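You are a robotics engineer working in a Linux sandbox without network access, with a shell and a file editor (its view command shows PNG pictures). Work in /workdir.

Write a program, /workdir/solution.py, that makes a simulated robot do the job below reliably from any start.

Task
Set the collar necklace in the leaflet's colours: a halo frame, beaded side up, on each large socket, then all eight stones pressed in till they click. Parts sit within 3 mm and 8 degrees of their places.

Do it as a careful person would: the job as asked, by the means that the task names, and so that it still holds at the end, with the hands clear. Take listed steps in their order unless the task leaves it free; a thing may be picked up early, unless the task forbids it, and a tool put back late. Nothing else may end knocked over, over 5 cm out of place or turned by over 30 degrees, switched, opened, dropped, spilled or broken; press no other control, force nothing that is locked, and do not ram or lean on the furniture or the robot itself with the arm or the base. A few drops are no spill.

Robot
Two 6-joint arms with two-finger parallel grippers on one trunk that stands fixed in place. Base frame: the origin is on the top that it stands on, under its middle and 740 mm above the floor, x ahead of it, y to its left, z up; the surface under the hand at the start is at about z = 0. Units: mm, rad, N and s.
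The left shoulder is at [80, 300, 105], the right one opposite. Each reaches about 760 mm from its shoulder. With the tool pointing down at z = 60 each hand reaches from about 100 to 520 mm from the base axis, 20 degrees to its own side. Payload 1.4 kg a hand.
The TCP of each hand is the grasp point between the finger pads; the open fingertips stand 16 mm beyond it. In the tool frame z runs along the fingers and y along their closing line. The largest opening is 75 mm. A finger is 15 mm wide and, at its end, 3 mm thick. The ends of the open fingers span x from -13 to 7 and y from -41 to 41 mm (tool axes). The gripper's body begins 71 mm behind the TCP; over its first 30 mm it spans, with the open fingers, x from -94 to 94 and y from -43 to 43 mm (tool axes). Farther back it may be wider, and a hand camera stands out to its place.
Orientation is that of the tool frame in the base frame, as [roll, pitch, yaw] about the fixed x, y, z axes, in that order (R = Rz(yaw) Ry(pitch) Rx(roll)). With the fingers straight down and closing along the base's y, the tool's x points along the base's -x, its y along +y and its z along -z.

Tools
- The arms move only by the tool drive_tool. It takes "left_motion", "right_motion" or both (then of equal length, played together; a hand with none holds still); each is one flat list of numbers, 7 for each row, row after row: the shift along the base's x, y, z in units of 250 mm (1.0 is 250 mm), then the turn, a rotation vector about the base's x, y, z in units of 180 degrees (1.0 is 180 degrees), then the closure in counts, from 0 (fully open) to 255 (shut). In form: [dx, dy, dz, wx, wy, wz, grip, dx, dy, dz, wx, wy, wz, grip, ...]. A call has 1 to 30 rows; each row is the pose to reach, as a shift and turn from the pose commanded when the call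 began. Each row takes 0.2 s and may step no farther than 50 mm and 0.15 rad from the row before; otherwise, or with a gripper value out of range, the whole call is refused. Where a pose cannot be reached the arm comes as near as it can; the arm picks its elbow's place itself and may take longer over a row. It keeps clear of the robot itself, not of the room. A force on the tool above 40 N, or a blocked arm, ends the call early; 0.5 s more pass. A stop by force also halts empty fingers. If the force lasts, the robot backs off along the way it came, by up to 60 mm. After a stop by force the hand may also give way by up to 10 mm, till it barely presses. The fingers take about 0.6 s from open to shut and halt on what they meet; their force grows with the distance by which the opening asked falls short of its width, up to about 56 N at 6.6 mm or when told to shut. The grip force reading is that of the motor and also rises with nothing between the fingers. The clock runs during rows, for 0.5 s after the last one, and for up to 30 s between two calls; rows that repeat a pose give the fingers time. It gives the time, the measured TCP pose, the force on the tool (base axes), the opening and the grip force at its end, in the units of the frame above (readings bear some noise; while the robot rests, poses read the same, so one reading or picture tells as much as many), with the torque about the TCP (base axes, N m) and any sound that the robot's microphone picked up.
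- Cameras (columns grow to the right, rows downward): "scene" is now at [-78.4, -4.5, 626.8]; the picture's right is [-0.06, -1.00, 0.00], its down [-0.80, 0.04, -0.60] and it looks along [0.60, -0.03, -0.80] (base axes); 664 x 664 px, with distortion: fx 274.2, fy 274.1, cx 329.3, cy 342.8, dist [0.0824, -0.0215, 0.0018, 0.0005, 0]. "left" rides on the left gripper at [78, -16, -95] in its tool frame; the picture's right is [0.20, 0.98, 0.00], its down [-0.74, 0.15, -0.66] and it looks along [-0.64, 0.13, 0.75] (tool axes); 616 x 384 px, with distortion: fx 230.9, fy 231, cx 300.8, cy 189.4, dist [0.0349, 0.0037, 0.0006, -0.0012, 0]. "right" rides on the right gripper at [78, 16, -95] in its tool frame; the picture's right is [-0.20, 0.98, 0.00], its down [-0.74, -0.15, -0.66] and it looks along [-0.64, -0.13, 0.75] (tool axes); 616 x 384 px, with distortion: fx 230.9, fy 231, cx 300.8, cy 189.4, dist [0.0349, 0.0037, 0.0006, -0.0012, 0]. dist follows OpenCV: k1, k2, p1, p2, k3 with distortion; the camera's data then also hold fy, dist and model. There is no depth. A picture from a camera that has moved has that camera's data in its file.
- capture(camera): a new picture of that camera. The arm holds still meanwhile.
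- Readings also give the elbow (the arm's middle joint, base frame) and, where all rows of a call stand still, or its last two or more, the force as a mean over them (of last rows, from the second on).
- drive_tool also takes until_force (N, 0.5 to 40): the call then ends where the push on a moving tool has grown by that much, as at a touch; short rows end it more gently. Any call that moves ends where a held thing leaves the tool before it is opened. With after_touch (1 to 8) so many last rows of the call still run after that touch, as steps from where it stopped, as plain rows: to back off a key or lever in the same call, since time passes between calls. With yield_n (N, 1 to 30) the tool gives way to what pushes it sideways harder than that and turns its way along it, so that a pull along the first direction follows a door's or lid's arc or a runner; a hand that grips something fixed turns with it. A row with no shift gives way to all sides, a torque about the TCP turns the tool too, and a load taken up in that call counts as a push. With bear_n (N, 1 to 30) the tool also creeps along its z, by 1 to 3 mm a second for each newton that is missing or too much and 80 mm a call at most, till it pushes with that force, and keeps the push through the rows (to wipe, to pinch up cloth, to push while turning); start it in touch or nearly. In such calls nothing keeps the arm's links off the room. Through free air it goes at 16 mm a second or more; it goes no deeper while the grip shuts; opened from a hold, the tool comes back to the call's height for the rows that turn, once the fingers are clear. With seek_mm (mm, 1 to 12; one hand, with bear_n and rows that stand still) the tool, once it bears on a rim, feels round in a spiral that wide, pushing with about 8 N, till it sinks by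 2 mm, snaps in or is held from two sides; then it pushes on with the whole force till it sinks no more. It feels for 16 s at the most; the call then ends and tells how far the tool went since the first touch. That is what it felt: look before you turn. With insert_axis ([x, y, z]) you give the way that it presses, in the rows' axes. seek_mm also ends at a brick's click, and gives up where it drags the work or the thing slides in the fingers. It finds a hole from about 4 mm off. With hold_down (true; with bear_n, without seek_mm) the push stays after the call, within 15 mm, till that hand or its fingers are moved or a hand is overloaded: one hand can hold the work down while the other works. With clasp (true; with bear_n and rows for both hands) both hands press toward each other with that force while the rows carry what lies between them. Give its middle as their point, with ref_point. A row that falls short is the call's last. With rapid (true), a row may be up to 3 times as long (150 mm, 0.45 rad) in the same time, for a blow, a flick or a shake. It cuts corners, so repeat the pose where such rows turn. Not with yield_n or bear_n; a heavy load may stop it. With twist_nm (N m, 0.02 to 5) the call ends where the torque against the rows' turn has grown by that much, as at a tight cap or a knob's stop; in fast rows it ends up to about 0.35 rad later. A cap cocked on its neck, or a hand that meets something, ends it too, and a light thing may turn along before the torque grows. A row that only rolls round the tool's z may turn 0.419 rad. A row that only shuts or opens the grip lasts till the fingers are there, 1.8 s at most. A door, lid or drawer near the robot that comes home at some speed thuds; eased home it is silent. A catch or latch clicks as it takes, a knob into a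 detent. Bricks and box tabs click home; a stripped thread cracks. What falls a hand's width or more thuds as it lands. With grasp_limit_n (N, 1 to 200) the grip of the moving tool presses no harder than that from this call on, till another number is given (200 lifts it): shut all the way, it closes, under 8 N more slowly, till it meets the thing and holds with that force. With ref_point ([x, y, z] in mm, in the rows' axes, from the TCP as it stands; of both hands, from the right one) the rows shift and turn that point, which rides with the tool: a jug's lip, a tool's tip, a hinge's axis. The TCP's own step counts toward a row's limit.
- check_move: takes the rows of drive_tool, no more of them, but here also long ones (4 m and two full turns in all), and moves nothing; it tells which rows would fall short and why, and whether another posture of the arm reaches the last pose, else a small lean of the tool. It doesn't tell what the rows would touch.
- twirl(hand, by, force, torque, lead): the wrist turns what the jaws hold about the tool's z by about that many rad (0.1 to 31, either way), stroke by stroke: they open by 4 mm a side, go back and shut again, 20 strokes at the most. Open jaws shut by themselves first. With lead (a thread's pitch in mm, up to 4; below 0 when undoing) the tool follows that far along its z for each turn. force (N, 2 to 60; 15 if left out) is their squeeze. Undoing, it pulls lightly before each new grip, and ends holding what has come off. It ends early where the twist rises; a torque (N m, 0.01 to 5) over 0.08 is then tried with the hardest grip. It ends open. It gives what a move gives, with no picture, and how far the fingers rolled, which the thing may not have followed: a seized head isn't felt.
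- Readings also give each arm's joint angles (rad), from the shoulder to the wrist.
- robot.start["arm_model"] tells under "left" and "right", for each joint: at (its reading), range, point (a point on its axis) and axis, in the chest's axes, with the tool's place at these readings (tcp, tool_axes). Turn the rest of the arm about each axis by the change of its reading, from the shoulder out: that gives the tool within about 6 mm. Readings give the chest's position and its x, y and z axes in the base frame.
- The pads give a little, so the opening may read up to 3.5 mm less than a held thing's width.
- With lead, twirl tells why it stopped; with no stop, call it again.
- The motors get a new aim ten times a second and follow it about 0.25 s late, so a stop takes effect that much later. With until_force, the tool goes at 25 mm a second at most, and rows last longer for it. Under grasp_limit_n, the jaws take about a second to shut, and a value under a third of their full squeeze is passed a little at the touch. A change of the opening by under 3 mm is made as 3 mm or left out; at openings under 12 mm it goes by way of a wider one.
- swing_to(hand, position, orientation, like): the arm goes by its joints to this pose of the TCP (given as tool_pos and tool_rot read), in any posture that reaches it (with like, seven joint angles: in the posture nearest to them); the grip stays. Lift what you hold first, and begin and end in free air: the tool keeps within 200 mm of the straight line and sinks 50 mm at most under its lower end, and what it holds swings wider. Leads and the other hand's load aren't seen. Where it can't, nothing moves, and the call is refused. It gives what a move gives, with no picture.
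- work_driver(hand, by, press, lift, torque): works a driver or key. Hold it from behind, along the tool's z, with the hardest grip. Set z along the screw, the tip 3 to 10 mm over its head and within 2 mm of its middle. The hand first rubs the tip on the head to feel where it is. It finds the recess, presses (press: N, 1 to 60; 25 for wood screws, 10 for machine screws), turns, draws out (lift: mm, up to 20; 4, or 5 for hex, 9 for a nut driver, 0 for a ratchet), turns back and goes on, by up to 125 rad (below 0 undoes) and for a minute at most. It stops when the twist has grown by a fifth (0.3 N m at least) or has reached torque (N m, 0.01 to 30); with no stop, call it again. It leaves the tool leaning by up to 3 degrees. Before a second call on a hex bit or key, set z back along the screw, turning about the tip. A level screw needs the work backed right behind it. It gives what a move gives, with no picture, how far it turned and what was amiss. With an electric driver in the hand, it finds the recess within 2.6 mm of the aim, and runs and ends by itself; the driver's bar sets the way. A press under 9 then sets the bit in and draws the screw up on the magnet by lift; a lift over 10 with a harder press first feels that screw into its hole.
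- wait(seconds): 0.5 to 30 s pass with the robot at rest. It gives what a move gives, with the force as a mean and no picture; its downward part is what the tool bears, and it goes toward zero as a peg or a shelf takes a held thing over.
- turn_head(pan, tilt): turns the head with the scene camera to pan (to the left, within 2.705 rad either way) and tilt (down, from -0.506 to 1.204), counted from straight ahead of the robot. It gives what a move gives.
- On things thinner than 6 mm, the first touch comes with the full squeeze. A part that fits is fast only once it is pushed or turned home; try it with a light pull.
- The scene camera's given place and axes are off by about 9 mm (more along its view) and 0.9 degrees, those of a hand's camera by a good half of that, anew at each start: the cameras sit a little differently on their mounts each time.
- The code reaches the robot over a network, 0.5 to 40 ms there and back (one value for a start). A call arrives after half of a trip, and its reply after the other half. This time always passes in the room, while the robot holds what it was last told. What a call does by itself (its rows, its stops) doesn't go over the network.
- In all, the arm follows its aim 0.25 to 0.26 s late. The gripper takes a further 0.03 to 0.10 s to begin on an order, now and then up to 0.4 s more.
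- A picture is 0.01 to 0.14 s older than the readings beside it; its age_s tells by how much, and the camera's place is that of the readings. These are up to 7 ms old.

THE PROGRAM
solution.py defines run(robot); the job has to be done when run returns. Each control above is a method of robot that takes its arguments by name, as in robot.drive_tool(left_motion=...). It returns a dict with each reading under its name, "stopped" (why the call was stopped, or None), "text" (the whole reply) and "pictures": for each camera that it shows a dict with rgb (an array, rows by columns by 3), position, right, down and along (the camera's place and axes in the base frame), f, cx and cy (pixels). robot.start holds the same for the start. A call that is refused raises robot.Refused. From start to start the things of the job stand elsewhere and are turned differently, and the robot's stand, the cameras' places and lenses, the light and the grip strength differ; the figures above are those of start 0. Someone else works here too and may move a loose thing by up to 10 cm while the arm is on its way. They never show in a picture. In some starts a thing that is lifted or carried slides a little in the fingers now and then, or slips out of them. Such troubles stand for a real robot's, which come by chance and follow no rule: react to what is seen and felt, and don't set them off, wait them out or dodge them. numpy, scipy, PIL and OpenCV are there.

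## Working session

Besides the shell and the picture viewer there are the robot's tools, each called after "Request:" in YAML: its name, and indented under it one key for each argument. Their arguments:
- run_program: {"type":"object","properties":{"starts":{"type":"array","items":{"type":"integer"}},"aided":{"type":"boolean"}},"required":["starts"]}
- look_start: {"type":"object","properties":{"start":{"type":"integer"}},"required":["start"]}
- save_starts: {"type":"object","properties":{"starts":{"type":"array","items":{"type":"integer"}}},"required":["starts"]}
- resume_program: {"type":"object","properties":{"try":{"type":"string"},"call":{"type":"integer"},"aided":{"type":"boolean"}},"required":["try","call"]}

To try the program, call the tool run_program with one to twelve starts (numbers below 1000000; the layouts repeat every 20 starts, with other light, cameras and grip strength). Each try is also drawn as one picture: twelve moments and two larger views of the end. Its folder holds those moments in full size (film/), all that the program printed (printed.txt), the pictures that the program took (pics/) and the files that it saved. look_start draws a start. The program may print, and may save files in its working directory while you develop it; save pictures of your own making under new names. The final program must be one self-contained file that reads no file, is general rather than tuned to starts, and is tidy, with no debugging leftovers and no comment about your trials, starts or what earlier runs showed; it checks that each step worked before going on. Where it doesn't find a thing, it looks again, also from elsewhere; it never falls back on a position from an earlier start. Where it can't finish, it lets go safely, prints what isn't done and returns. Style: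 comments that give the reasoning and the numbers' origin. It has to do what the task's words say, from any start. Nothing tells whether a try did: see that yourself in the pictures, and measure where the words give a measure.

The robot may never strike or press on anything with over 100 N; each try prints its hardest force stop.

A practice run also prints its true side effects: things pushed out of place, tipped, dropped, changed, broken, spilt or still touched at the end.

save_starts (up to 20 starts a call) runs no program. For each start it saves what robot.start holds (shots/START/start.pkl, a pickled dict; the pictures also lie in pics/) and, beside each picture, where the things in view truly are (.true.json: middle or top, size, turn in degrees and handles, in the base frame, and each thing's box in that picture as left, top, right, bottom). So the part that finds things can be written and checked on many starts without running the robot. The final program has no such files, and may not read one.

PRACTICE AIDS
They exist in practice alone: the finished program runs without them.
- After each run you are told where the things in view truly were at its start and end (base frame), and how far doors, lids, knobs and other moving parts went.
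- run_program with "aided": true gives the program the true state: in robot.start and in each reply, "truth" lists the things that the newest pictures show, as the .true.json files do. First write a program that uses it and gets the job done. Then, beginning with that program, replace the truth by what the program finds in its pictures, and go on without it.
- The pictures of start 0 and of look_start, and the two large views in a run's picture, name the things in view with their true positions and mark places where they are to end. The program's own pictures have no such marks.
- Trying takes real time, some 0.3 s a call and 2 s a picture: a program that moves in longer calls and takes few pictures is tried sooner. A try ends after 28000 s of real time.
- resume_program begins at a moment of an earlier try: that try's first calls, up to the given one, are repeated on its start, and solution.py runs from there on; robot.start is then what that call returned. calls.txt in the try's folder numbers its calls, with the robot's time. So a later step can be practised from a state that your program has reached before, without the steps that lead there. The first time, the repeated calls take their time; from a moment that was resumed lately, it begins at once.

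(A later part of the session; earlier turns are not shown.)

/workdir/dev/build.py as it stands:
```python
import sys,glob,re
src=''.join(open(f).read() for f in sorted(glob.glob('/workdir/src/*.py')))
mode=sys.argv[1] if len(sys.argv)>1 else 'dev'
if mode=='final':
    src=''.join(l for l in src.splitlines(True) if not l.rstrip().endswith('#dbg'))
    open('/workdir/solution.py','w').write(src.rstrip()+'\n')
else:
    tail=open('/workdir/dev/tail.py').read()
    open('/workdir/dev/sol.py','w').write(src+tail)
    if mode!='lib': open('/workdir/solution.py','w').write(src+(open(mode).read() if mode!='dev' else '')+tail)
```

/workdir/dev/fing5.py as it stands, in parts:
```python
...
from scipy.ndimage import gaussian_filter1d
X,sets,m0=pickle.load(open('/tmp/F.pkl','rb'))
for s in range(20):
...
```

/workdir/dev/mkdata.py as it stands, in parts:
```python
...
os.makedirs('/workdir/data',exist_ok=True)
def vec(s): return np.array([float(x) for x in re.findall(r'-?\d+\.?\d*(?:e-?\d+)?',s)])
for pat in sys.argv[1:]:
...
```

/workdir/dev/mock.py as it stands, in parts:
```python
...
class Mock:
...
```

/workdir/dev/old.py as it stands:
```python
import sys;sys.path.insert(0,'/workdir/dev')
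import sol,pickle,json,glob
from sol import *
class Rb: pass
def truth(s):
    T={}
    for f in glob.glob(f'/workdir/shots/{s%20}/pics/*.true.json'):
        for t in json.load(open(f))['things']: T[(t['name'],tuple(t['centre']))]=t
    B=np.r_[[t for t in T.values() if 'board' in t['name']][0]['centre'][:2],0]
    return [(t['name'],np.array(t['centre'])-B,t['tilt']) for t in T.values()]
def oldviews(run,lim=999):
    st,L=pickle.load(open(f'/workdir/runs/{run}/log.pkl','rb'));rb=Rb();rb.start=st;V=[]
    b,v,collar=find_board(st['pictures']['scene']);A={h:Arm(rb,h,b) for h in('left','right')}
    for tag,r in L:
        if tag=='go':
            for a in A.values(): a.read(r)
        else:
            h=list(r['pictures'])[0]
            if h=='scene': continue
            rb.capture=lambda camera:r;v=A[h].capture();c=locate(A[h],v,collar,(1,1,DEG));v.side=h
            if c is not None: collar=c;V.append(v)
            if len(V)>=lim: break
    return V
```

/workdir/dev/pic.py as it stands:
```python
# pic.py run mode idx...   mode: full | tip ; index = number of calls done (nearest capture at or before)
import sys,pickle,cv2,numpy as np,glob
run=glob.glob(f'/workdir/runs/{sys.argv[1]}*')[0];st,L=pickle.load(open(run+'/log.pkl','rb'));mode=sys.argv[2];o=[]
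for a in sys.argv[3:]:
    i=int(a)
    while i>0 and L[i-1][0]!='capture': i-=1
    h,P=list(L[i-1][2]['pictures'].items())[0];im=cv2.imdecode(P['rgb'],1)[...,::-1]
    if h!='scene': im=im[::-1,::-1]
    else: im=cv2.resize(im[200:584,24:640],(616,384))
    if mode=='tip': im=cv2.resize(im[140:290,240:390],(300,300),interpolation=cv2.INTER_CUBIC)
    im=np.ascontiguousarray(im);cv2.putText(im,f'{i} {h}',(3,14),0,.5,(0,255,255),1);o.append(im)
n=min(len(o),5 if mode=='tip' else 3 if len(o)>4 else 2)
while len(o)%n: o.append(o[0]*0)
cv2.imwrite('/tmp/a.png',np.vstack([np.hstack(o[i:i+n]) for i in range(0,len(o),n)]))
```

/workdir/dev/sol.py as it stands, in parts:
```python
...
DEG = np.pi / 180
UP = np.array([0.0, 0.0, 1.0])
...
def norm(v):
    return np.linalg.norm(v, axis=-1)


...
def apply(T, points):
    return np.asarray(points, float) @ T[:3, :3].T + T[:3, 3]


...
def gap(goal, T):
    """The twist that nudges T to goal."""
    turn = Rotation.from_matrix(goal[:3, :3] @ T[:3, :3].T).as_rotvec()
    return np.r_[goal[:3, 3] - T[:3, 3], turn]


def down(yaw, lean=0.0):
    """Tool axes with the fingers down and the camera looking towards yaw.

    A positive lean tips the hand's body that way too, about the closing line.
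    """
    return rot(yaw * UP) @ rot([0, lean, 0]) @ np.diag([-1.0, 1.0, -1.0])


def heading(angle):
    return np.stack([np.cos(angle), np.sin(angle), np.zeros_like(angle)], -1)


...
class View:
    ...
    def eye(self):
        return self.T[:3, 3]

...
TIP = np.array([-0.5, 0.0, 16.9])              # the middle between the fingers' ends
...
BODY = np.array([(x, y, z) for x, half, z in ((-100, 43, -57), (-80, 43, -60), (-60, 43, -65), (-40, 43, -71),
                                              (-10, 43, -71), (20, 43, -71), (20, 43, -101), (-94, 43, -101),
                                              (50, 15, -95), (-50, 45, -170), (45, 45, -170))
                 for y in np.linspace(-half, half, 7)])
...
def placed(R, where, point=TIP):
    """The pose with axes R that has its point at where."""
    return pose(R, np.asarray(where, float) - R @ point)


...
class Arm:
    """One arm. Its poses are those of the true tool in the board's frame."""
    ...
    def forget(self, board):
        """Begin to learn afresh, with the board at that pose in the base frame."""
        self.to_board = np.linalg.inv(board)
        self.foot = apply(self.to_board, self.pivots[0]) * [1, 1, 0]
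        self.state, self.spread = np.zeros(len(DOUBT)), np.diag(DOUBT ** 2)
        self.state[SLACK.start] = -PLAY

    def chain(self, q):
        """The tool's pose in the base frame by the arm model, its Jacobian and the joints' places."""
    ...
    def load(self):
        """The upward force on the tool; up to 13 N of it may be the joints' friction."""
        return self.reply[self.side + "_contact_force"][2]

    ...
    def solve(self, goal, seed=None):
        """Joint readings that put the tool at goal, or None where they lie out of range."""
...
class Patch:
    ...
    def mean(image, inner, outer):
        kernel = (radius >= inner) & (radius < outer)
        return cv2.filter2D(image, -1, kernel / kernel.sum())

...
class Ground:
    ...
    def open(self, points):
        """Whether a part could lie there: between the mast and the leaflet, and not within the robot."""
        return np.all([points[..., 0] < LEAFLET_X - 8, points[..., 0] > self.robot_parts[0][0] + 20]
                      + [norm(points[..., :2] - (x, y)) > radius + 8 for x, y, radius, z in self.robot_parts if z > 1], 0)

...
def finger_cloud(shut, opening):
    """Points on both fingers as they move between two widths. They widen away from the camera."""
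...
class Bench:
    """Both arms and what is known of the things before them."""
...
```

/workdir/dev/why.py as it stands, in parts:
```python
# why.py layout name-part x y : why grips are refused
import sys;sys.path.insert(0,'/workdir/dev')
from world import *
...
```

```bash
cd /workdir; python3 dev/pic.py 019_start217 full 831 865 1229 1228; cat dev/exp6.py | head -8; cat > dev/exp7.py <<'E'

def run(robot):
    import pickle
    b=Bench(robot);arm=b.arms[1];arm.forget(np.eye(4));arm.state*=0;out=[];rng=np.random.default_rng(1);n=0
    origin=arm.chain(arm.q)[0]
    while n<420:
        r,a=rng.uniform(80,170),rng.uniform(-20,100)*DEG
        T=placed(down(rng.uniform(-60,200)*DEG,rng.uniform(-35,35)*DEG),arm.foot+r*heading(a)+rng.choice([4,4,4,38])*UP)
        q=arm.solve(T)
        if q is None: continue
        n+=1;tw=gap(T,origin)
        try: rep=robot.check_move(right_motion=[*map(float,tw[:3]/250),*map(float,tw[3:]/np.pi),180])
        except robot.Refused as e: rep={'text':'REF '+str(e)}
        out.append((T,q,{k:v for k,v in rep.items() if k!='pictures'}))
    pickle.dump(out,open('chk.pkl','wb'))
    for o in out[:2]: print(o[2])
E
python3 dev/build.py dev/exp7.py
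```

```text
def run(robot):
    J=Job(robot);J.take_stock();g=J.ground()
    for lean in (33,36,39,42,46,-42,-46,-50,-54):
        opts=[]
        for arm in J.arms:
            for x in (-200,-170,-100,-50,0,50,100):
                for y in (-330,-290,-60,0,60,290,330):
```

View /tmp/a.png

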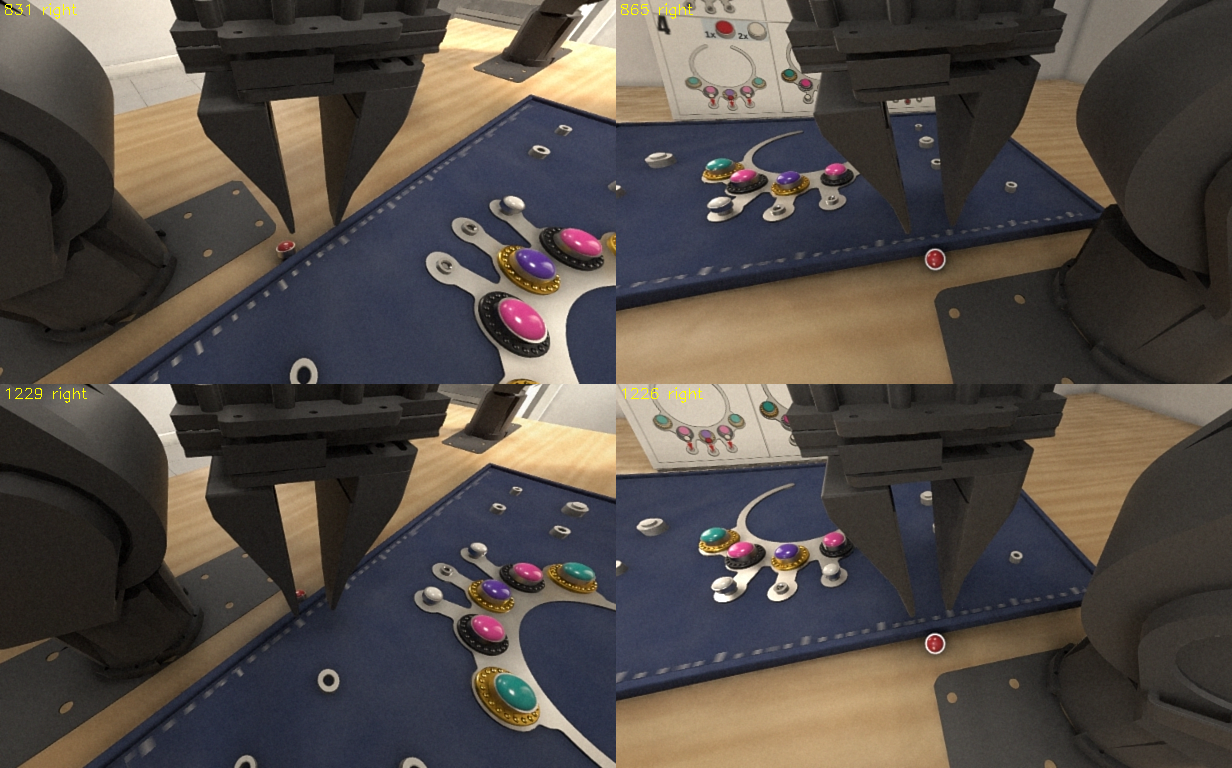

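Request:
run_program:
  starts: [217]
  aided: true

```text
start 217: the program ran to its end; ended at 17 s after 420 calls; force stops 0; side effects: none; picture: runs/020_start217/film.png
truly, at the start (base frame, mm): gold halo frame middle [287.0, 33.0, 17.0], turned -90.0 degrees; black halo frame middle [287.0, 89.0, 17.0], turned -90.0 degrees; gold halo frame middle [287.0, -293.0, 17.0], turned -90.0 degrees; black halo frame middle [287.0, -237.0, 17.0], turned -90.0 degrees; gold halo frame middle [231.0, 89.0, 17.0], turned -90.0 degrees; teal snap stone middle [337.0, -302.0, 15.0], turned 149.0 degrees; pink snap stone middle [269.0, -22.0, 15.0], turned 65.0 degrees; purple snap stone middle [410.0, -64.0, 19.0], turned 59.0 degrees; pink snap stone middle [131.0, -101.0, 15.0], turned -96.0 degrees; teal snap stone middle [197.0, -130.0, 17.0], turned 40.0 degrees; white mini snap middle [217.0, -83.0, 15.0], turned 120.0 degrees; red mini snap middle [114.0, -207.0, 5.0], turned 65.0 degrees; white mini snap middle [291.0, -149.0, 14.0], turned 31.0 degrees; necklace leaflet middle [537.0, -102.0, 133.0], turned -90.0 degrees; necklace project board middle [267.0, -102.0, 9.0], turned -90.0 degrees; collar necklace middle [263.0, -102.0, 11.0], turned -90.0 degrees
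truly, at the end (base frame, mm): gold halo frame middle [287.0, 33.0, 17.0], turned -90.0 degrees; black halo frame middle [287.0, 89.0, 17.0], turned -90.0 degrees; gold halo frame middle [287.0, -293.0, 17.0], turned -90.0 degrees; black halo frame middle [287.0, -237.0, 17.0], turned -90.0 degrees; gold halo frame middle [231.0, 89.0, 17.0], turned -90.0 degrees; teal snap stone middle [337.0, -302.0, 15.0], turned 149.0 degrees; pink snap stone middle [269.0, -22.0, 15.0], turned 65.0 degrees; purple snap stone middle [410.0, -64.0, 19.0], turned 59.0 degrees; pink snap stone middle [131.0, -101.0, 15.0], turned -96.0 degrees; teal snap stone middle [197.0, -130.0, 17.0], turned 40.0 degrees; white mini snap middle [217.0, -83.0, 15.0], turned 120.0 degrees; red mini snap middle [114.0, -207.0, 5.0], turned 65.0 degrees; white mini snap middle [291.0, -149.0, 14.0], turned 31.0 degrees; necklace leaflet middle [537.0, -102.0, 133.0], turned -90.0 degrees; necklace project board middle [267.0, -102.0, 9.0], turned -90.0 degrees; collar necklace middle [263.0, -102.0, 11.0], turned -90.0 degrees
he last pose)", 'right hand would fall short': "row 1 (row 1: the arm would meet the robot's body; short by 108.0 mm and 0.244 rad; another posture of the arm reaches the last pose)", 'truth': [{'name': 'gold halo frame', 'centre': [287.0, 33.0, 17.0], 'size': [30.0, 30.0, 3.0], 'yaw': -90.0, 'tilt': 0, 'foot_top_z': [15.0, 18.0]}, {'name': 'black halo frame', 'centre': [287.0, 89.0, 17.0], 'size': [30.0, 30.0, 3.0], 'yaw': -90.0, 'tilt': 0, 'foot_top_z': [15.0, 18.0]}, {'name': 'gold halo frame', 'centre': [287.0, -293.0, 17.0], 'size': [30.0, 30.0, 3.0], 'yaw': -90.0, 'tilt': 0, 'foot_top_z': [15.0, 18.0]}, {'name': 'black halo frame', 'centre': [287.0, -237.0, 17.0], 'size':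 [30.0, 30.0, 3.0], 'yaw': -90.0, 'tilt': 0, 'foot_top_z': [15.0, 18.0]}, {'name': 'gold halo frame', 'centre': [231.0, 89.0, 17.0], 'size': [30.0, 30.0, 3.0], 'yaw': -90.0, 'tilt': 0, 'foot_top_z': [15.0, 18.0]}, {'name': 'teal snap stone', 'centre': [337.0, -302.0, 15.0], 'size': [20.0, 20.0, 13.0], 'yaw': 149.0, 'tilt': 0, 'foot_top_z': [8.0, 21.0]}, {'name': 'pink snap stone', 'centre': [269.0, -22.0, 15.0], 'size': [20.0, 20.0, 13.0], 'yaw': 65.0, 'tilt': 0, 'foot_top_z': [8.0, 21.0]}, {'name': 'purple snap stone', 'centre': [410.0, -64.0, 19.0], 'size': [20.0, 20.0, 13.0], 'yaw': 59.0, 'tilt': 0, 'foot_top_z': [12.0, 25.0]}, {'name': 'pink snap stone', 'centre': [131.0, -101.0, 15.0], 'size': [20.0, 20.0, 13.0], 'yaw': -96.0, 'tilt': 9, 'foot_top_z': [7.0, 23.0]}, {'name': 'teal snap stone', 'centre': [197.0, -130.0, 17.0], 'size': [20.0, 20.0, 13.0], 'yaw': 40.0, 'tilt': 0, 'foot_top_z': [10.0, 23.0]}, {'name': 'white mini snap', 'centre': [217.0, -83.0, 15.0], 'size': [13.0, 13.0, 11.0], 'yaw': 120.0, 'tilt': 29, 'foot_top_z': [6.0, 24.0]}, {'name': 'red mini snap', 'centre': [114.0, -207.0, 5.0], 'size': [13.0, 13.0, 11.0], 'yaw': 65.0, 'tilt': 35, 'foot_top_z': [-4.0, 15.0]}, {'name': 'white mini snap', 'centre': [291.0, -149.0, 14.0], 'size': [13.0, 13.0, 11.0], 'yaw': 31.0, 'tilt': 0, 'foot_top_z': [8.0, 20.0]}, {'name': 'necklace leaflet', 'centre': [537.0, -102.0, 133.0], 'size': [420.0, 193.0, 265.0], 'yaw': -90.0, 'tilt': 0, 'foot_top_z': [0.0, 265.0]}, {'name': 'necklace project board', 'centre': [267.0, -102.0, 9.0], 'size': [500.0, 290.0, 18.0], 'yaw': -90.0, 'tilt': 0, 'foot_top_z': [0.0, 18.0]}, {'name': 'collar necklace', 'centre': [263.0, -102.0, 11.0], 'size': [167.0, 188.0, 6.0], 'yaw': -90.0, 'tilt': 0, 'foot_top_z': [8.0, 14.0]}]}
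calls 420 real s 38 cpu 3
```

```bash
cd /workdir/dev; cat > /tmp/t.py <<'E'
import sys;sys.path.insert(0,'/workdir/dev')
from sol import *
import pickle,re
O=pickle.load(open('/workdir/runs/020_start217/chk.pkl','rb'))
C=Counter(re.sub(r'\d+\.?\d*','#',o[2]['text'])[:210] for o in O)
for k,v in C.most_common(8): print(v,k)
print([k for k in O[0][2] if k!='truth'])
E
python3 /tmp/t.py
```

```text
146 right hand would fall short: row # (row #: the arm would meet the robot's body; short by # mm and # rad; no clear posture reaches the last pose from here)
135 every row is in reach
43 right hand would fall short: row # (row #: the arm would meet the robot's body; short by # mm and # rad; no clear posture reaches the last pose from here; it does with the tool turned by [-#, #, -#] rad about t
37 right hand would fall short: row # (row #: the arm would meet the robot's body; short by # mm and # rad; no clear posture reaches the last pose from here; it does with the tool turned by [-#, #, #] rad about th
18 right hand would fall short: row # (row #: the arm would meet the robot's body; short by # mm and # rad; no clear posture reaches the last pose from here; it does with the tool turned by [-#, -#, #] rad about t
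15 right hand would fall short: row # (row #: the arm would meet the robot's body; short by # mm and # rad; no clear posture reaches the last pose from here; it does with the tool turned by [-#, -#, -#] rad about 
8 right hand would fall short: row # (row #: the arm would meet the robot's body; short by # mm and # rad; no clear posture reaches the last pose from here; it does with the tool turned by [#, #, -#] rad about th
6 right hand would fall short: row # (row #: the arm would meet the robot's body; short by # mm and # rad; no clear posture reaches the last pose from here; it does with the tool turned by [#, #, #] rad about the
['stopped', 'text', 'right hand would fall short']
```

```bash
cd /workdir/dev; cat > /tmp/t.py <<'E'
import sys;sys.path.insert(0,'/workdir/dev')
from mock import *
import re
O=pickle.load(open('/workdir/runs/020_start217/chk.pkl','rb'))
m=Mock(17);arm=Arm(m,'right',np.eye(4));foot=arm.foot
ok=np.array(['in reach' in o[2]['text'] or 'another posture' in o[2]['text'] for o in O]);print(ok.mean(),Counter(re.findall(r'row 1: ([^;]*)',' '.join(o[2]['text'] for o in O))))
F=[]
for T,q,_ in O:
    tip=apply(T,TIP)-foot;b=apply(T,BODY[:-14])-foot;cam=apply(T,arm.body[len(BODY):]).mean(0)-foot;f=apply(T,finger_cloud(22,22))-foot
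    plate=lambda p:norm(np.maximum(np.abs(p-[0,0,-10])-[36,100,10],0)).min()
    F.append((norm(b[:,:2]).min(),norm(cam[:2]),norm(f[:,:2]).min(),plate(f),norm((apply(T,(0,0,-165))-foot)[:2]),q[2]/DEG,tip[2],norm(tip[:2]),norm((apply(T,(0,0,-80))-foot)[:2])))
F=np.array(F);N='body cam fing plate wrist q2 z r mid'.split()
for i,n in enumerate(N): print(n,'ok',np.percentile(F[ok,i],[0,2,10,50,100]).round(),'bad',np.percentile(F[~ok,i],[0,50,90,98,100]).round())
im=np.full((420,1260,3),255,np.uint8)
for p,(a,b) in enumerate(((0,3),(8,3),(1,0))):
    for f,k in zip(F,ok): cv2.circle(im,(int(p*420+f[a]*1.8),int(410-f[b]*(3 if b==3 else 2))),3,(0,160,0) if k else (0,0,255),-1)
    for t in range(0,220,20):
        cv2.putText(im,str(t),(int(p*420+t*1.8),418),0,.3,(0,0,0));cv2.putText(im,str(t),(p*420,int(410-t*(3 if b==3 else 2))),0,.3,(0,0,0))
    cv2.putText(im,f'{N[b]} vs {N[a]}',(p*420+100,15),0,.5,(0,0,0))
cv2.imwrite('/tmp/a.png',im);pickle.dump((F,ok),open('/tmp/F.pkl','wb'))
E
python3 /tmp/t.py
```

```text
0.3333333333333333 Counter({"the arm would meet the robot's body": 280, 'joint 6 at its end (1 is at the shoulder)': 5})
body ok [ 42.  65.  76. 104. 176.] bad [  3.  60.  99. 121. 157.]
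cam ok [ 65.  73.  82. 123. 215.] bad [  3.  92. 160. 193. 222.]
fing ok [ 66.  75.  91. 117. 160.] bad [  5.  78. 118. 138. 152.]
plate ok [  2.   6.  31.  64. 122.] bad [  1.  35.  67.  91. 124.]
wrist ok [ 84. 101. 119. 159. 257.] bad [ 16. 108. 161. 187. 228.]
q2 ok [113. 121. 125. 140. 155.] bad [124. 151. 159. 163. 168.]
z ok [ 4.  4.  4.  4. 38.] bad [ 4.  4. 38. 38. 38.]
r ok [ 81.  92. 115. 147. 169.] bad [ 80. 113. 153. 167. 170.]
mid ok [ 90. 113. 124. 151. 214.] bad [ 35. 109. 147. 167. 198.]
```

View /tmp/a.png

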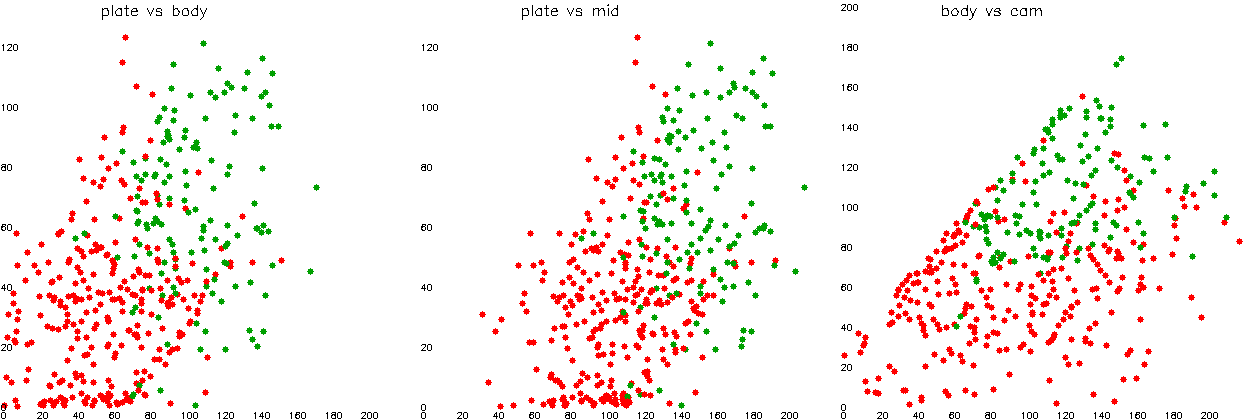

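```bash
cd /workdir && ls -la . src dev runs | head -120 && wc -l src/*.py
```

```text
.:
total 152
drwxr-xr-x  9 agent agent   4096 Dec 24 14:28 .
drwxr-xr-x 22 root  root    4096 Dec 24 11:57 ..
drwxr-xr-x  2 agent agent   4096 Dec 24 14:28 data
drwxr-xr-x  2 agent agent   4096 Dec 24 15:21 dev
drwxr-xr-x  2 agent agent   4096 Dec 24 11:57 pics
drwxr-xr-x 48 agent agent   4096 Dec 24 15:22 runs
drwxr-xr-x 22 agent agent   4096 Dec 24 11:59 shots
-rw-r--r--  1 agent agent 116574 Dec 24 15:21 solution.py
drwxr-xr-x  2 agent agent   4096 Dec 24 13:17 src
drwxr-xr-x  3 agent agent   4096 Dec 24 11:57 start0

dev:
total 292
drwxr-xr-x 2 agent agent   4096 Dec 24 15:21 .
drwxr-xr-x 9 agent agent   4096 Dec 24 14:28 ..
-rw-r--r-- 1 agent agent   2926 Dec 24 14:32 bm.py
-rw-r--r-- 1 agent agent   1270 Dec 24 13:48 brief.py
-rw-r--r-- 1 agent agent    521 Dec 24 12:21 build.py
-rw-r--r-- 1 agent agent    692 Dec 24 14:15 calls.py
-rw-r--r-- 1 agent agent    738 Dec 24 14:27 data.py
-rw-r--r-- 1 agent agent   1449 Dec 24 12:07 err1.py
-rw-r--r-- 1 agent agent   1768 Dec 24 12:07 err2.py
-rw-r--r-- 1 agent agent   3050 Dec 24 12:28 exp1.py
-rw-r--r-- 1 agent agent   4665 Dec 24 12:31 exp2.py
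-rw-r--r-- 1 agent agent   1943 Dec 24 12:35 exp3.py
-rw-r--r-- 1 agent agent   1407 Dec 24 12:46 exp4.py
-rw-r--r-- 1 agent agent    963 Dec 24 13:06 exp5.py
-rw-r--r-- 1 agent agent   1617 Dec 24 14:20 exp6.py
-rw-r--r-- 1 agent agent    765 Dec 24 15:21 exp7.py
-rw-r--r-- 1 agent agent   2489 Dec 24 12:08 exp_head.py
-rw-r--r-- 1 agent agent   1326 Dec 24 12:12 fing.py
-rw-r--r-- 1 agent agent   1709 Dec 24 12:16 fing2.py
-rw-r--r-- 1 agent agent   1694 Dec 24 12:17 fing3.py
-rw-r--r-- 1 agent agent    701 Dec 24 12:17 fing4.py
-rw-r--r-- 1 agent agent   3721 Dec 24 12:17 fing5.py
-rw-r--r-- 1 agent agent    328 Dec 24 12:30 fol.py
-rw-r--r-- 1 agent agent   1513 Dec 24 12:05 kin0.py
-rw-r--r-- 1 agent agent    686 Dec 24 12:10 kp.py
-rw-r--r-- 1 agent agent   1190 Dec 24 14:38 lf.py
-rw-r--r-- 1 agent agent   1790 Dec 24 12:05 lib0.py
-rw-r--r-- 1 agent agent   2121 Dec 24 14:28 mkdata.py
-rw-r--r-- 1 agent agent   2379 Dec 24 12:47 mock.py
-rw-r--r-- 1 agent agent   1832 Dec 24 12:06 model1.py
-rw-r--r-- 1 agent agent   4502 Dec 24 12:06 model2.py
-rw-r--r-- 1 agent agent    688 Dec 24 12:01 mont.py
-rw-r--r-- 1 agent agent    605 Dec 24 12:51 moved.py
-rw-r--r-- 1 agent agent   1017 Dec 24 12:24 old.py
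-rw-r--r-- 1 agent agent    886 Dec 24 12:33 pic.py
-rw-r--r-- 1 agent agent 115809 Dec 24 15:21 sol.py
-rw-r--r-- 1 agent agent   3720 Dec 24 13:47 sv.py
-rw-r--r-- 1 agent agent   1273 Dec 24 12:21 tail.py
-rw-r--r-- 1 agent agent    589 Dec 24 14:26 tr.py
-rw-r--r-- 1 agent agent    878 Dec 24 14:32 vc.py
-rw-r--r-- 1 agent agent   1150 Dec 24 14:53 why.py
-rw-r--r-- 1 agent agent   4261 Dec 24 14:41 world.py

runs:
total 192
drwxr-xr-x 48 agent agent 4096 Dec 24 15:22 .
drwxr-xr-x  9 agent agent 4096 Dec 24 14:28 ..
drwxr-xr-x  3 agent agent 4096 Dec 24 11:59 002_start1
drwxr-xr-x  4 agent agent 4096 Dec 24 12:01 003_start0
drwxr-xr-x  4 agent agent 4096 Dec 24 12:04 004_start13
drwxr-xr-x  4 agent agent 4096 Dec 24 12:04 004_start5
drwxr-xr-x  4 agent agent 4096 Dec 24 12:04 004_start8
drwxr-xr-x  4 agent agent 4096 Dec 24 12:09 005_start27
drwxr-xr-x  4 agent agent 4096 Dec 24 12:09 005_start47
drwxr-xr-x  4 agent agent 4096 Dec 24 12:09 005_start7
drwxr-xr-x  4 agent agent 4096 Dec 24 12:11 006_start7
drwxr-xr-x  4 agent agent 4096 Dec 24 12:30 007_start7
drwxr-xr-x  4 agent agent 4096 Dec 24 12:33 008_start7
drwxr-xr-x  4 agent agent 4096 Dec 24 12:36 009_start110
drwxr-xr-x  4 agent agent 4096 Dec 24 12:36 009_start115
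drwxr-xr-x  4 agent agent 4096 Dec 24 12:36 009_start116
drwxr-xr-x  4 agent agent 4096 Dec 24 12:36 009_start117
drwxr-xr-x  4 agent agent 4096 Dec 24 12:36 009_start118
drwxr-xr-x  4 agent agent 4096 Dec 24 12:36 009_start119
drwxr-xr-x  4 agent agent 4096 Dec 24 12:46 010_start124
drwxr-xr-x  4 agent agent 4096 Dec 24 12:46 010_start130
drwxr-xr-x  4 agent agent 4096 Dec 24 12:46 010_start135
drwxr-xr-x  4 agent agent 4096 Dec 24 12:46 010_start136
drwxr-xr-x  4 agent agent 4096 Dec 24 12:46 010_start137
drwxr-xr-x  4 agent agent 4096 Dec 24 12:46 010_start139
drwxr-xr-x  4 agent agent 4096 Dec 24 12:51 011_start130
drwxr-xr-x  4 agent agent 4096 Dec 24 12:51 011_start135
drwxr-xr-x  4 agent agent 4096 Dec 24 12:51 011_start136
drwxr-xr-x  4 agent agent 4096 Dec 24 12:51 011_start137
drwxr-xr-x  4 agent agent 4096 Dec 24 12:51 011_start139
drwxr-xr-x  4 agent agent 4096 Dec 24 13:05 012_start13
drwxr-xr-x  4 agent agent 4096 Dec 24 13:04 012_start7
drwxr-xr-x  4 agent agent 4096 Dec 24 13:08 013_start5
drwxr-xr-x  4 agent agent 4096 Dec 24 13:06 013_start7
drwxr-xr-x  4 agent agent 4096 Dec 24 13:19 014_start7
drwxr-xr-x  4 agent agent 4096 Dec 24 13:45 015_start7
drwxr-xr-x  4 agent agent 4096 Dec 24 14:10 016_start10
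drwxr-xr-x  4 agent agent 4096 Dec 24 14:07 016_start16
drwxr-xr-x  4 agent agent 4096 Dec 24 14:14 016_start18
drwxr-xr-x  4 agent agent 4096 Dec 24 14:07 016_start4
drwxr-xr-x  4 agent agent 4096 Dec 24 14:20 017_start7
drwxr-xr-x  4 agent agent 4096 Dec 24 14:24 018_start7
drwxr-xr-x  4 agent agent 4096 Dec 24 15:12 019_start212
drwxr-xr-x  4 agent agent 4096 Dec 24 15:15 019_start215
drwxr-xr-x  4 agent agent 4096 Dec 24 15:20 019_start216
drwxr-xr-x  4 agent agent 4096 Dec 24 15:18 019_start217
drwxr-xr-x  4 agent agent 4096 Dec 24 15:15 019_start218
drwxr-xr-x  4 agent agent 4096 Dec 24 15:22 020_start217

src:
total 136
drwxr-xr-x 2 agent agent  4096 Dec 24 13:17 .
drwxr-xr-x 9 agent agent  4096 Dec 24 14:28 ..
-rw-r--r-- 1 agent agent  7383 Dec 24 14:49 10_base.py
-rw-r--r-- 1 agent agent  8009 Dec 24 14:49 20_model.py
-rw-r--r-- 1 agent agent 15863 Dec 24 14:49 30_arm.py
-rw-r--r-- 1 agent agent  7192 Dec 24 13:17 40_locate.py
-rw-r--r-- 1 agent agent 21613 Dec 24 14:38 45_parts.py
-rw-r--r-- 1 agent agent  2641 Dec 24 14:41 47_leaflet.py
-rw-r--r-- 1 agent agent  4620 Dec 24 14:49 50_ground.py
   180 src/10_base.py
   158 src/20_model.py
   313 src/30_arm.py
   138 src/40_locate.py
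   410 src/45_parts.py
    49 src/47_leaflet.py
    79 src/50_ground.py
   185 src/60_bench.py
   140 src/70_stock.py
   363 src/80_hands.py
   203 src/90_job.py
  2218 total
```

```bash
cd /workdir && cat src/10_base.py src/20_model.py
```

```text
from collections import Counter
from copy import copy
from dataclasses import dataclass, replace
from functools import lru_cache
from itertools import product

import cv2
import numpy as np
from scipy.ndimage import gaussian_filter1d
from scipy.optimize import linear_sum_assignment
from scipy.spatial.transform import Rotation

DEG = np.pi / 180
UP = np.array([0.0, 0.0, 1.0])
LEVEL = np.eye(3)[:2]
CUBE = np.array([(x, y, z) for x in (-1, 1) for y in (-1, 1) for z in (-1, 1)], float)


class Trouble(Exception):
    """A step didn't work; the message says what was seen or felt."""


# ---------------------------------------------------------------- geometry

def unit(v):
    v = np.asarray(v, float)
    return v / np.maximum(np.linalg.norm(v, axis=-1, keepdims=True), 1e-12)


def norm(v):
    return np.linalg.norm(v, axis=-1)


def rot(w):
    return cv2.Rodrigues(np.array(w, float))[0]


def pose(R=np.eye(3), p=(0, 0, 0)):
    T = np.eye(4)
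    T[:3, :3], T[:3, 3] = R, p
    return T


def flat_pose(x, y, yaw):
    return pose(rot(yaw * UP), (x, y, 0))


def apply(T, points):
    return np.asarray(points, float) @ T[:3, :3].T + T[:3, 3]


def nudge(T, twist):
    """T shifted by twist[:3] and turned about its own origin by twist[3:]."""
    return pose(rot(twist[3:6]) @ T[:3, :3], T[:3, 3] + twist[:3])


def gap(goal, T):
    """The twist that nudges T to goal."""
    turn = Rotation.from_matrix(goal[:3, :3] @ T[:3, :3].T).as_rotvec()
    return np.r_[goal[:3, 3] - T[:3, 3], turn]


def down(yaw, lean=0.0):
    """Tool axes with the fingers down and the camera looking towards yaw.

    A positive lean tips the hand's body that way too, about the closing line.
    """
    return rot(yaw * UP) @ rot([0, lean, 0]) @ np.diag([-1.0, 1.0, -1.0])


def heading(angle):
    return np.stack([np.cos(angle), np.sin(angle), np.zeros_like(angle)], -1)


def tilt_of(axis):
    return np.arccos(np.clip(axis[2], -1, 1))


# ------------------------------------------------------------------ cameras

class View:
    """A picture with its lens and its camera's pose T."""

    def __init__(self, picture):
        self.rgb = np.asarray(picture["rgb"], np.float32)
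        self.focal = np.array([picture["f"], picture.get("fy", picture["f"])])
        self.centre = np.array([picture["cx"], picture["cy"]])
        self.dist = np.array(picture.get("dist", np.zeros(5)), float)
        u, _, vt = np.linalg.svd(np.c_[picture["right"], picture["down"], picture["along"]])
        self.T = pose(u @ vt, picture["position"])
        self.clear = np.ones(self.rgb.shape[:2], np.uint8)   # 0 where the hand hides the scene
        self.hidden = []                                     # balls round parts that hide edges
        self.placed = False                                  # whether landmarks have borne T out

    @property
    def eye(self):
        return self.T[:3, 3]

    def project(self, points):
        """Pixels of points; those behind the camera or far outside its field land at -1000."""
        c = (np.asarray(points, float) - self.eye) @ self.T[:3, :3]
        x, y = np.moveaxis(c[..., :2] / np.maximum(c[..., 2:], 1e-3), -1, 0)
        r = np.minimum(x * x + y * y, 4.0)
        k1, k2, p1, p2, k3 = self.dist
        g = 1 + r * (k1 + r * (k2 + r * k3))
        uv = np.stack([x * g + 2 * p1 * x * y + p2 * (r + 2 * x * x),
                       y * g + p1 * (r + 2 * y * y) + 2 * p2 * x * y], -1)
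        return np.where((c[..., 2:] > 1) & (r[..., None] < 4), uv * self.focal + self.centre, -1e3)

    def rays(self, uv):
        K = np.array([[self.focal[0], 0, self.centre[0]], [0, self.focal[1], self.centre[1]], [0, 0, 1]])
        n = cv2.undistortPoints(np.array(uv, float).reshape(-1, 1, 2), K, self.dist).reshape(-1, 2)
        return unit(np.c_[n, np.ones(len(n))] @ self.T[:3, :3].T)

    def sample(self, uv, image=None, how=cv2.INTER_LINEAR):
        uv = np.atleast_2d(uv).astype(np.float32)
        grid = uv if uv.ndim == 3 else uv[:, None]
        out = cv2.remap(self.rgb if image is None else image, grid[..., 0], grid[..., 1], how)
        return out if uv.ndim == 3 else out[:, 0]

    def sees(self, points):
        return self.sample(self.project(points), self.clear, cv2.INTER_NEAREST) > 0

    def blank(self, corners):
        """Mark the hull of the corners as not clear."""
        # Straight lines bend in the lens, so the corners are joined by points in between.
        share = np.linspace(0, 1, 9)[:, None, None, None]
        uv = self.project(corners[None] * share + corners[:, None] * (1 - share)).reshape(-1, 2)
        uv = np.round(uv[uv[:, 0] > -999]).astype(np.int32)
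        if len(uv):
            cv2.fillConvexPoly(self.clear, cv2.convexHull(uv), 0)

    def plan(self, xs, ys, z):
        """The plane at height z as seen from above, and where it is in view."""
        uv = self.project(np.stack(np.broadcast_arrays(xs[:, None], ys[None], z), -1))
        return self.sample(uv), self.sample(uv, self.clear, cv2.INTER_NEAREST) > 0

    def edges(self, points, tangents, channel, reach):
        """Look for an edge across each model point, up to reach pixels off.

        The edge is one where the colour channel (weights of R, G, B) falls from the tangent's
        left to its right. Gives the offsets (pixels), how a shift of the point would change
        them (pixels per mm), and the edge's step (0 where there is none).
        """
        uv = self.project(points)
        along = unit(self.project(points + 0.05 * tangents) - uv)
        out = np.c_[-along[:, 1], along[:, 0]]
        steps = np.arange(-reach - 2, reach + 2.01, 0.25)
        lines = uv[:, None] + steps[:, None] * out[:, None]
        colours = self.sample(lines, how=cv2.INTER_CUBIC)
        level = (colours * np.asarray(channel, np.float32).reshape(-1, 1, 3)).sum(2)
        fall = -4 * gaussian_filter1d(level, 2, axis=1, order=1)
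        i, j = np.arange(len(uv)), fall[:, 8:-8].argmax(1) + 8
        a, b, c = fall[i, j - 1], fall[i, j], fall[i, j + 1]
        offset = steps[j] + 0.125 * (a - c) / np.minimum(a - 2 * b + c, -1e-6)
        found = (j > 8) & (j < len(steps) - 9) & (b > 2.5 + 0.04 * colours[i, j].max(1))
        for side in (-8, 8):
            found &= self.sample(lines[i, j + side], self.clear, cv2.INTER_NEAREST) > 0
        slope = np.stack([((self.project(points + 0.05 * e) - uv) * out).sum(1) for e in np.eye(3)], 1)
        return offset * found, np.where(found[:, None], slope / 0.05, 0), b * found


def twist_rows(points, slope, origin):
    """How the edge offsets change with a twist of the model about origin."""
    return np.c_[slope, np.cross(points - origin, slope)]


def robust_step(rows, offsets, information, pull, reach):
    """One step of a fit to edges, under a Gaussian prior whose mean lies at pull.

    Edges are taken as good to half a pixel; false ones are weighed down ever more strictly.
    Gives the step, its information matrix and the offsets that remain.
    """
    step = np.zeros(len(pull))
    for scale in reach * np.array([1.0, 0.6, 0.4, 0.3, 0.25, 0.25]):
        weight = 1 / (1 + ((offsets - rows @ step) / scale) ** 2) ** 2 / max(0.5, scale / 2) ** 2
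        total = information + rows.T @ (rows * weight[:, None])
        step = np.linalg.solve(total, information @ pull + rows.T @ (weight * offsets))
    return step, total, offsets - rows @ step


# ------------------------------------------------------- the kit's measures
# All in mm, measured by fitting these outlines to hand camera pictures. The job is worked in
# the board's frame: the origin on the table under its middle, x away from the robot.

BOARD_HALF = np.array([145.0, 250.0])
BOARD_Z, RIM_Z = 8.0, 12.0
POSTS = np.array([(20, 135), (20, 191), (-36, 191), (20, -135), (20, -191)], float)
POST_R, POST_Z, POST_SEAT = 5.73, 18.0, 15.1   # the white posts that the frames come on
HOLDERS = [(x, y, 6.38, 3.07) for x, y in [(-36, 135), (-92, 135), (-36, -135), (-36, -191), (-92, -135)]]
HOLDERS += [(x, y, 5.05, 2.24) for x, y in [(-92, 191), (-92, -191), (76, -135)]]   # x, y, radius, bore
HOLDER_Z = 14.5
RIM_WIDTH = 6.0
LEAFLET_X, LEAFLET_LEAN = 168.0, 31.5 * DEG     # its lower edge behind the board, and how it leans back

# The collar's frame has its origin in the middle of the neck ring; its sockets lie on two arcs
# towards -x, listed from +y to -y (from left to right for the robot).
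COLLAR_ON_BOARD = (30.0, 0.0)
PLATE_Z, SOCKET_Z = 10.3, 14.0
CLICK_DEPTH = 4.1                              # of a stud's tip under its socket's top, once home
NECK_R, BAND_R = 59.16, 66.74
LARGE_AT, LARGE_ARC, LARGE_LOBE = np.array([-54, -27, 0, 27, 54]) * DEG, 83.0, 16.66
MINI_AT, MINI_ARC, MINI_LOBE, STEM = np.array([-19, 0, 19]) * DEG, 118.0, 10.69, 7.28
SOCKETS = np.r_[-LARGE_ARC * heading(LARGE_AT), -MINI_ARC * heading(MINI_AT)] + SOCKET_Z * UP

RED, BLUE, WARM = np.array([1.0, 0, 0]), np.array([0, 0, 1.0]), np.array([0.7, 0.3, 0])

# A finger's outline as its camera sees it: tool x, distance outward from the pad, tool z. It runs
# down the far edge, over the tip and up the outside; the ends lead on into the gripper's body.
FINGER = np.array([[-50.86, 2.31, -35.0], [-6.38, -0.45, 14.39], [4.95, 0.47, 16.96],
                   [6.19, 2.72, 16.37], [6.31, 7.58, -11.45], [6.35, 22.81, -48.0]])
TIP = np.array([-0.5, 0.0, 16.9])              # the middle between the fingers' ends
# The gripper's body and the wrist, as tool x, half width and z. The fingers' roots and the camera's
# radius were measured by leaning the hand till it met the table; the rest is the robot's data.
BODY = np.array([(x, y, z) for x, half, z in ((-100, 43, -57), (-80, 43, -60), (-60, 43, -65), (-40, 43, -71),
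                                              (-10, 43, -71), (20, 43, -71), (20, 43, -101), (-94, 43, -101),
                                              (50, 15, -95), (-50, 45, -170), (45, 45, -170))
                 for y in np.linspace(-half, half, 7)])
CAMERA_R = 16.0


def placed(R, where, point=TIP):
    """The pose with axes R that has its point at where."""
    return pose(R, np.asarray(where, float) - R @ point)


def arc(centre, radius, first, last, z, count, inward=False):
    """Points and tangents of a level arc; its inside is the bright side unless inward."""
    a = np.linspace(first, last, count)
    points = np.r_[centre[:2], z] - radius * heading(a)
    return points, heading(a + (np.pi / 2 if inward else -np.pi / 2))


def joined(pieces):
    return [np.concatenate(column) for column in zip(*pieces)]


def collar_outline():
    middle = np.zeros(2)
    pieces = [arc(middle, NECK_R, -148 * DEG, 148 * DEG, PLATE_Z, 100, inward=True)]
    for s in (1, -1):
        pieces.append(arc(middle, BAND_R, s * 74 * DEG, s * 148 * DEG, PLATE_Z, 28))
        for k, first, last, count in ((2, -5, 165, 22), (1, 20, 85, 8), (0, 37, 58, 3)):
            pieces.append(arc(SOCKETS[2 + s * k], LARGE_LOBE, s * first * DEG, s * last * DEG, PLATE_Z, count))
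    for socket, a in zip(SOCKETS[5:], MINI_AT):
        pieces.append(arc(socket, MINI_LOBE, a - 120 * DEG, a + 120 * DEG, PLATE_Z, 20))
        for s in (1, -1):
            stem = -np.outer([101, 104, 107], heading(a)) + s * STEM * heading(a + np.pi / 2) + PLATE_Z * UP
            pieces.append((stem, np.tile(-s * heading(a), (3, 1))))
    return joined(pieces)


def board_marks():
    """The fixed white rings and posts, with the colour channel that shows each best."""
    pieces = []
    for x, y, radius, bore in HOLDERS:
        pieces.append((*arc((x, y), radius, 0, 330 * DEG, HOLDER_Z, 12), np.tile(RED, (12, 1))))
        pieces.append((*arc((x, y), bore, 0, 315 * DEG, HOLDER_Z, 8, inward=True), np.tile(RED, (8, 1))))
    for post in POSTS:
        pieces.append((*arc(post, POST_R, 0, 330 * DEG, POST_Z, 12), np.tile(BLUE, (12, 1))))
    return joined(pieces)


def board_sides(eye):
    """The rim's top edges that stand against the table as seen from eye."""
    pieces = [(np.zeros((0, 3)),) * 3]
    for k in range(4):
        out, along = heading(k * np.pi / 2), heading((k - 1) * np.pi / 2)
        middle = out * BOARD_HALF[k % 2] + RIM_Z * UP
        if (middle - eye) @ out > 0:
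            points = middle + np.outer(np.linspace(-0.96, 0.96, 30) * BOARD_HALF[1 - k % 2], along)
            pieces.append((points, np.tile(along, (30, 1)), np.tile(WARM, (30, 1))))
    return joined(pieces)


COLLAR_EDGE, BOARD_MARKS = collar_outline(), board_marks()


def on_collar(xy, margin=0.0):
    """Whether points of the collar's frame lie over its plate, widened by margin."""
    x, y = np.moveaxis(np.asarray(xy)[..., :2], -1, 0)
    r, a = np.hypot(x, y), np.abs(np.arctan2(y, -x))
    inside = (r > NECK_R - margin) & (r < np.where(a < 62 * DEG, 92, BAND_R) + margin) & (a < 152 * DEG)
    for k, socket in enumerate(SOCKETS):
        inside |= np.hypot(x - socket[0], y - socket[1]) < (LARGE_LOBE if k < 5 else MINI_LOBE) + margin
    for b in MINI_AT:
        inside |= (np.abs(y * np.cos(b) - x * np.sin(b)) < STEM + margin) & (x < 0) & (r > 90) & (r < MINI_ARC)
    return inside


def finger_points(outline, side, opening):
    return (outline + [0, opening / 2, 0]) * [1, side, 1]


def finger_edges(opening, eye):
    """Points and tangents of both fingers' outlines in the tool's frame."""
    pieces = []
    for side in (1, -1):
        corners = finger_points(FINGER, side, opening)
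        for k, count in enumerate((30, 3, 2, 14, 24)):
            # The pad's far edge is an outline only while the camera sees that pad.
            if k < 2 and opening / 2 - side * eye[1] < 2:
                continue
            a, b = corners[k:k + 2]
            margin = 0.08 if count > 3 else 0.3
            pieces.append((a + np.outer(np.linspace(margin, 1 - margin, count), b - a),
                           np.tile(side * unit(b - a), (count, 1))))
    return joined(pieces)


def hide_hand(view, opening):
    """Blank the gripper in a view that is posed in the tool's frame."""
    view.blank(np.array([[x, y, z] for x in (14, 20) for y in (-52, 52) for z in (-68, -100)]))
    pad = np.array([[-27, 0, -10], [6, 0, -11]])
    root = np.array([[-75, 0, -62], [10, 0, -62], [11, 26, -56], [6, 26, -80], [-60, 26, -62]])
    for side in (1, -1):
        view.blank(finger_points(np.r_[FINGER[1:5], pad], side, opening))
        view.blank(finger_points(np.r_[FINGER[[0, 4, 5]], pad, root], side, opening))
    view.clear = cv2.erode(view.clear, np.ones((3, 3), np.uint8))


def fit_mount(views, openings, nominal):
    """The camera's true pose in the tool's frame, from the fingers that it sees."""
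    information = np.diag(1 / np.array([6, 6, 6, 0.4 * DEG, 0.4 * DEG, 0.4 * DEG]) ** 2)
    mount = nominal
    for reach in (22, 14, 8, 4, 2, 1.5):
        rows, offsets = [], []
        for view, opening in zip(views, openings):
            view.T = mount
            points, tangents = finger_edges(opening, view.eye)
            offset, slope, step = view.edges(points, tangents, (0.3, 0.2, 0.5), reach)
            rows.append(-twist_rows(points, slope, view.eye)[step > 0])
            offsets.append(offset[step > 0])
        twist, _, rest = robust_step(np.concatenate(rows), np.concatenate(offsets), information,
                                     gap(nominal, mount), reach)
        mount = nudge(mount, twist)
    return mount, (np.abs(rest) < 0.5).sum() / len(views)
```

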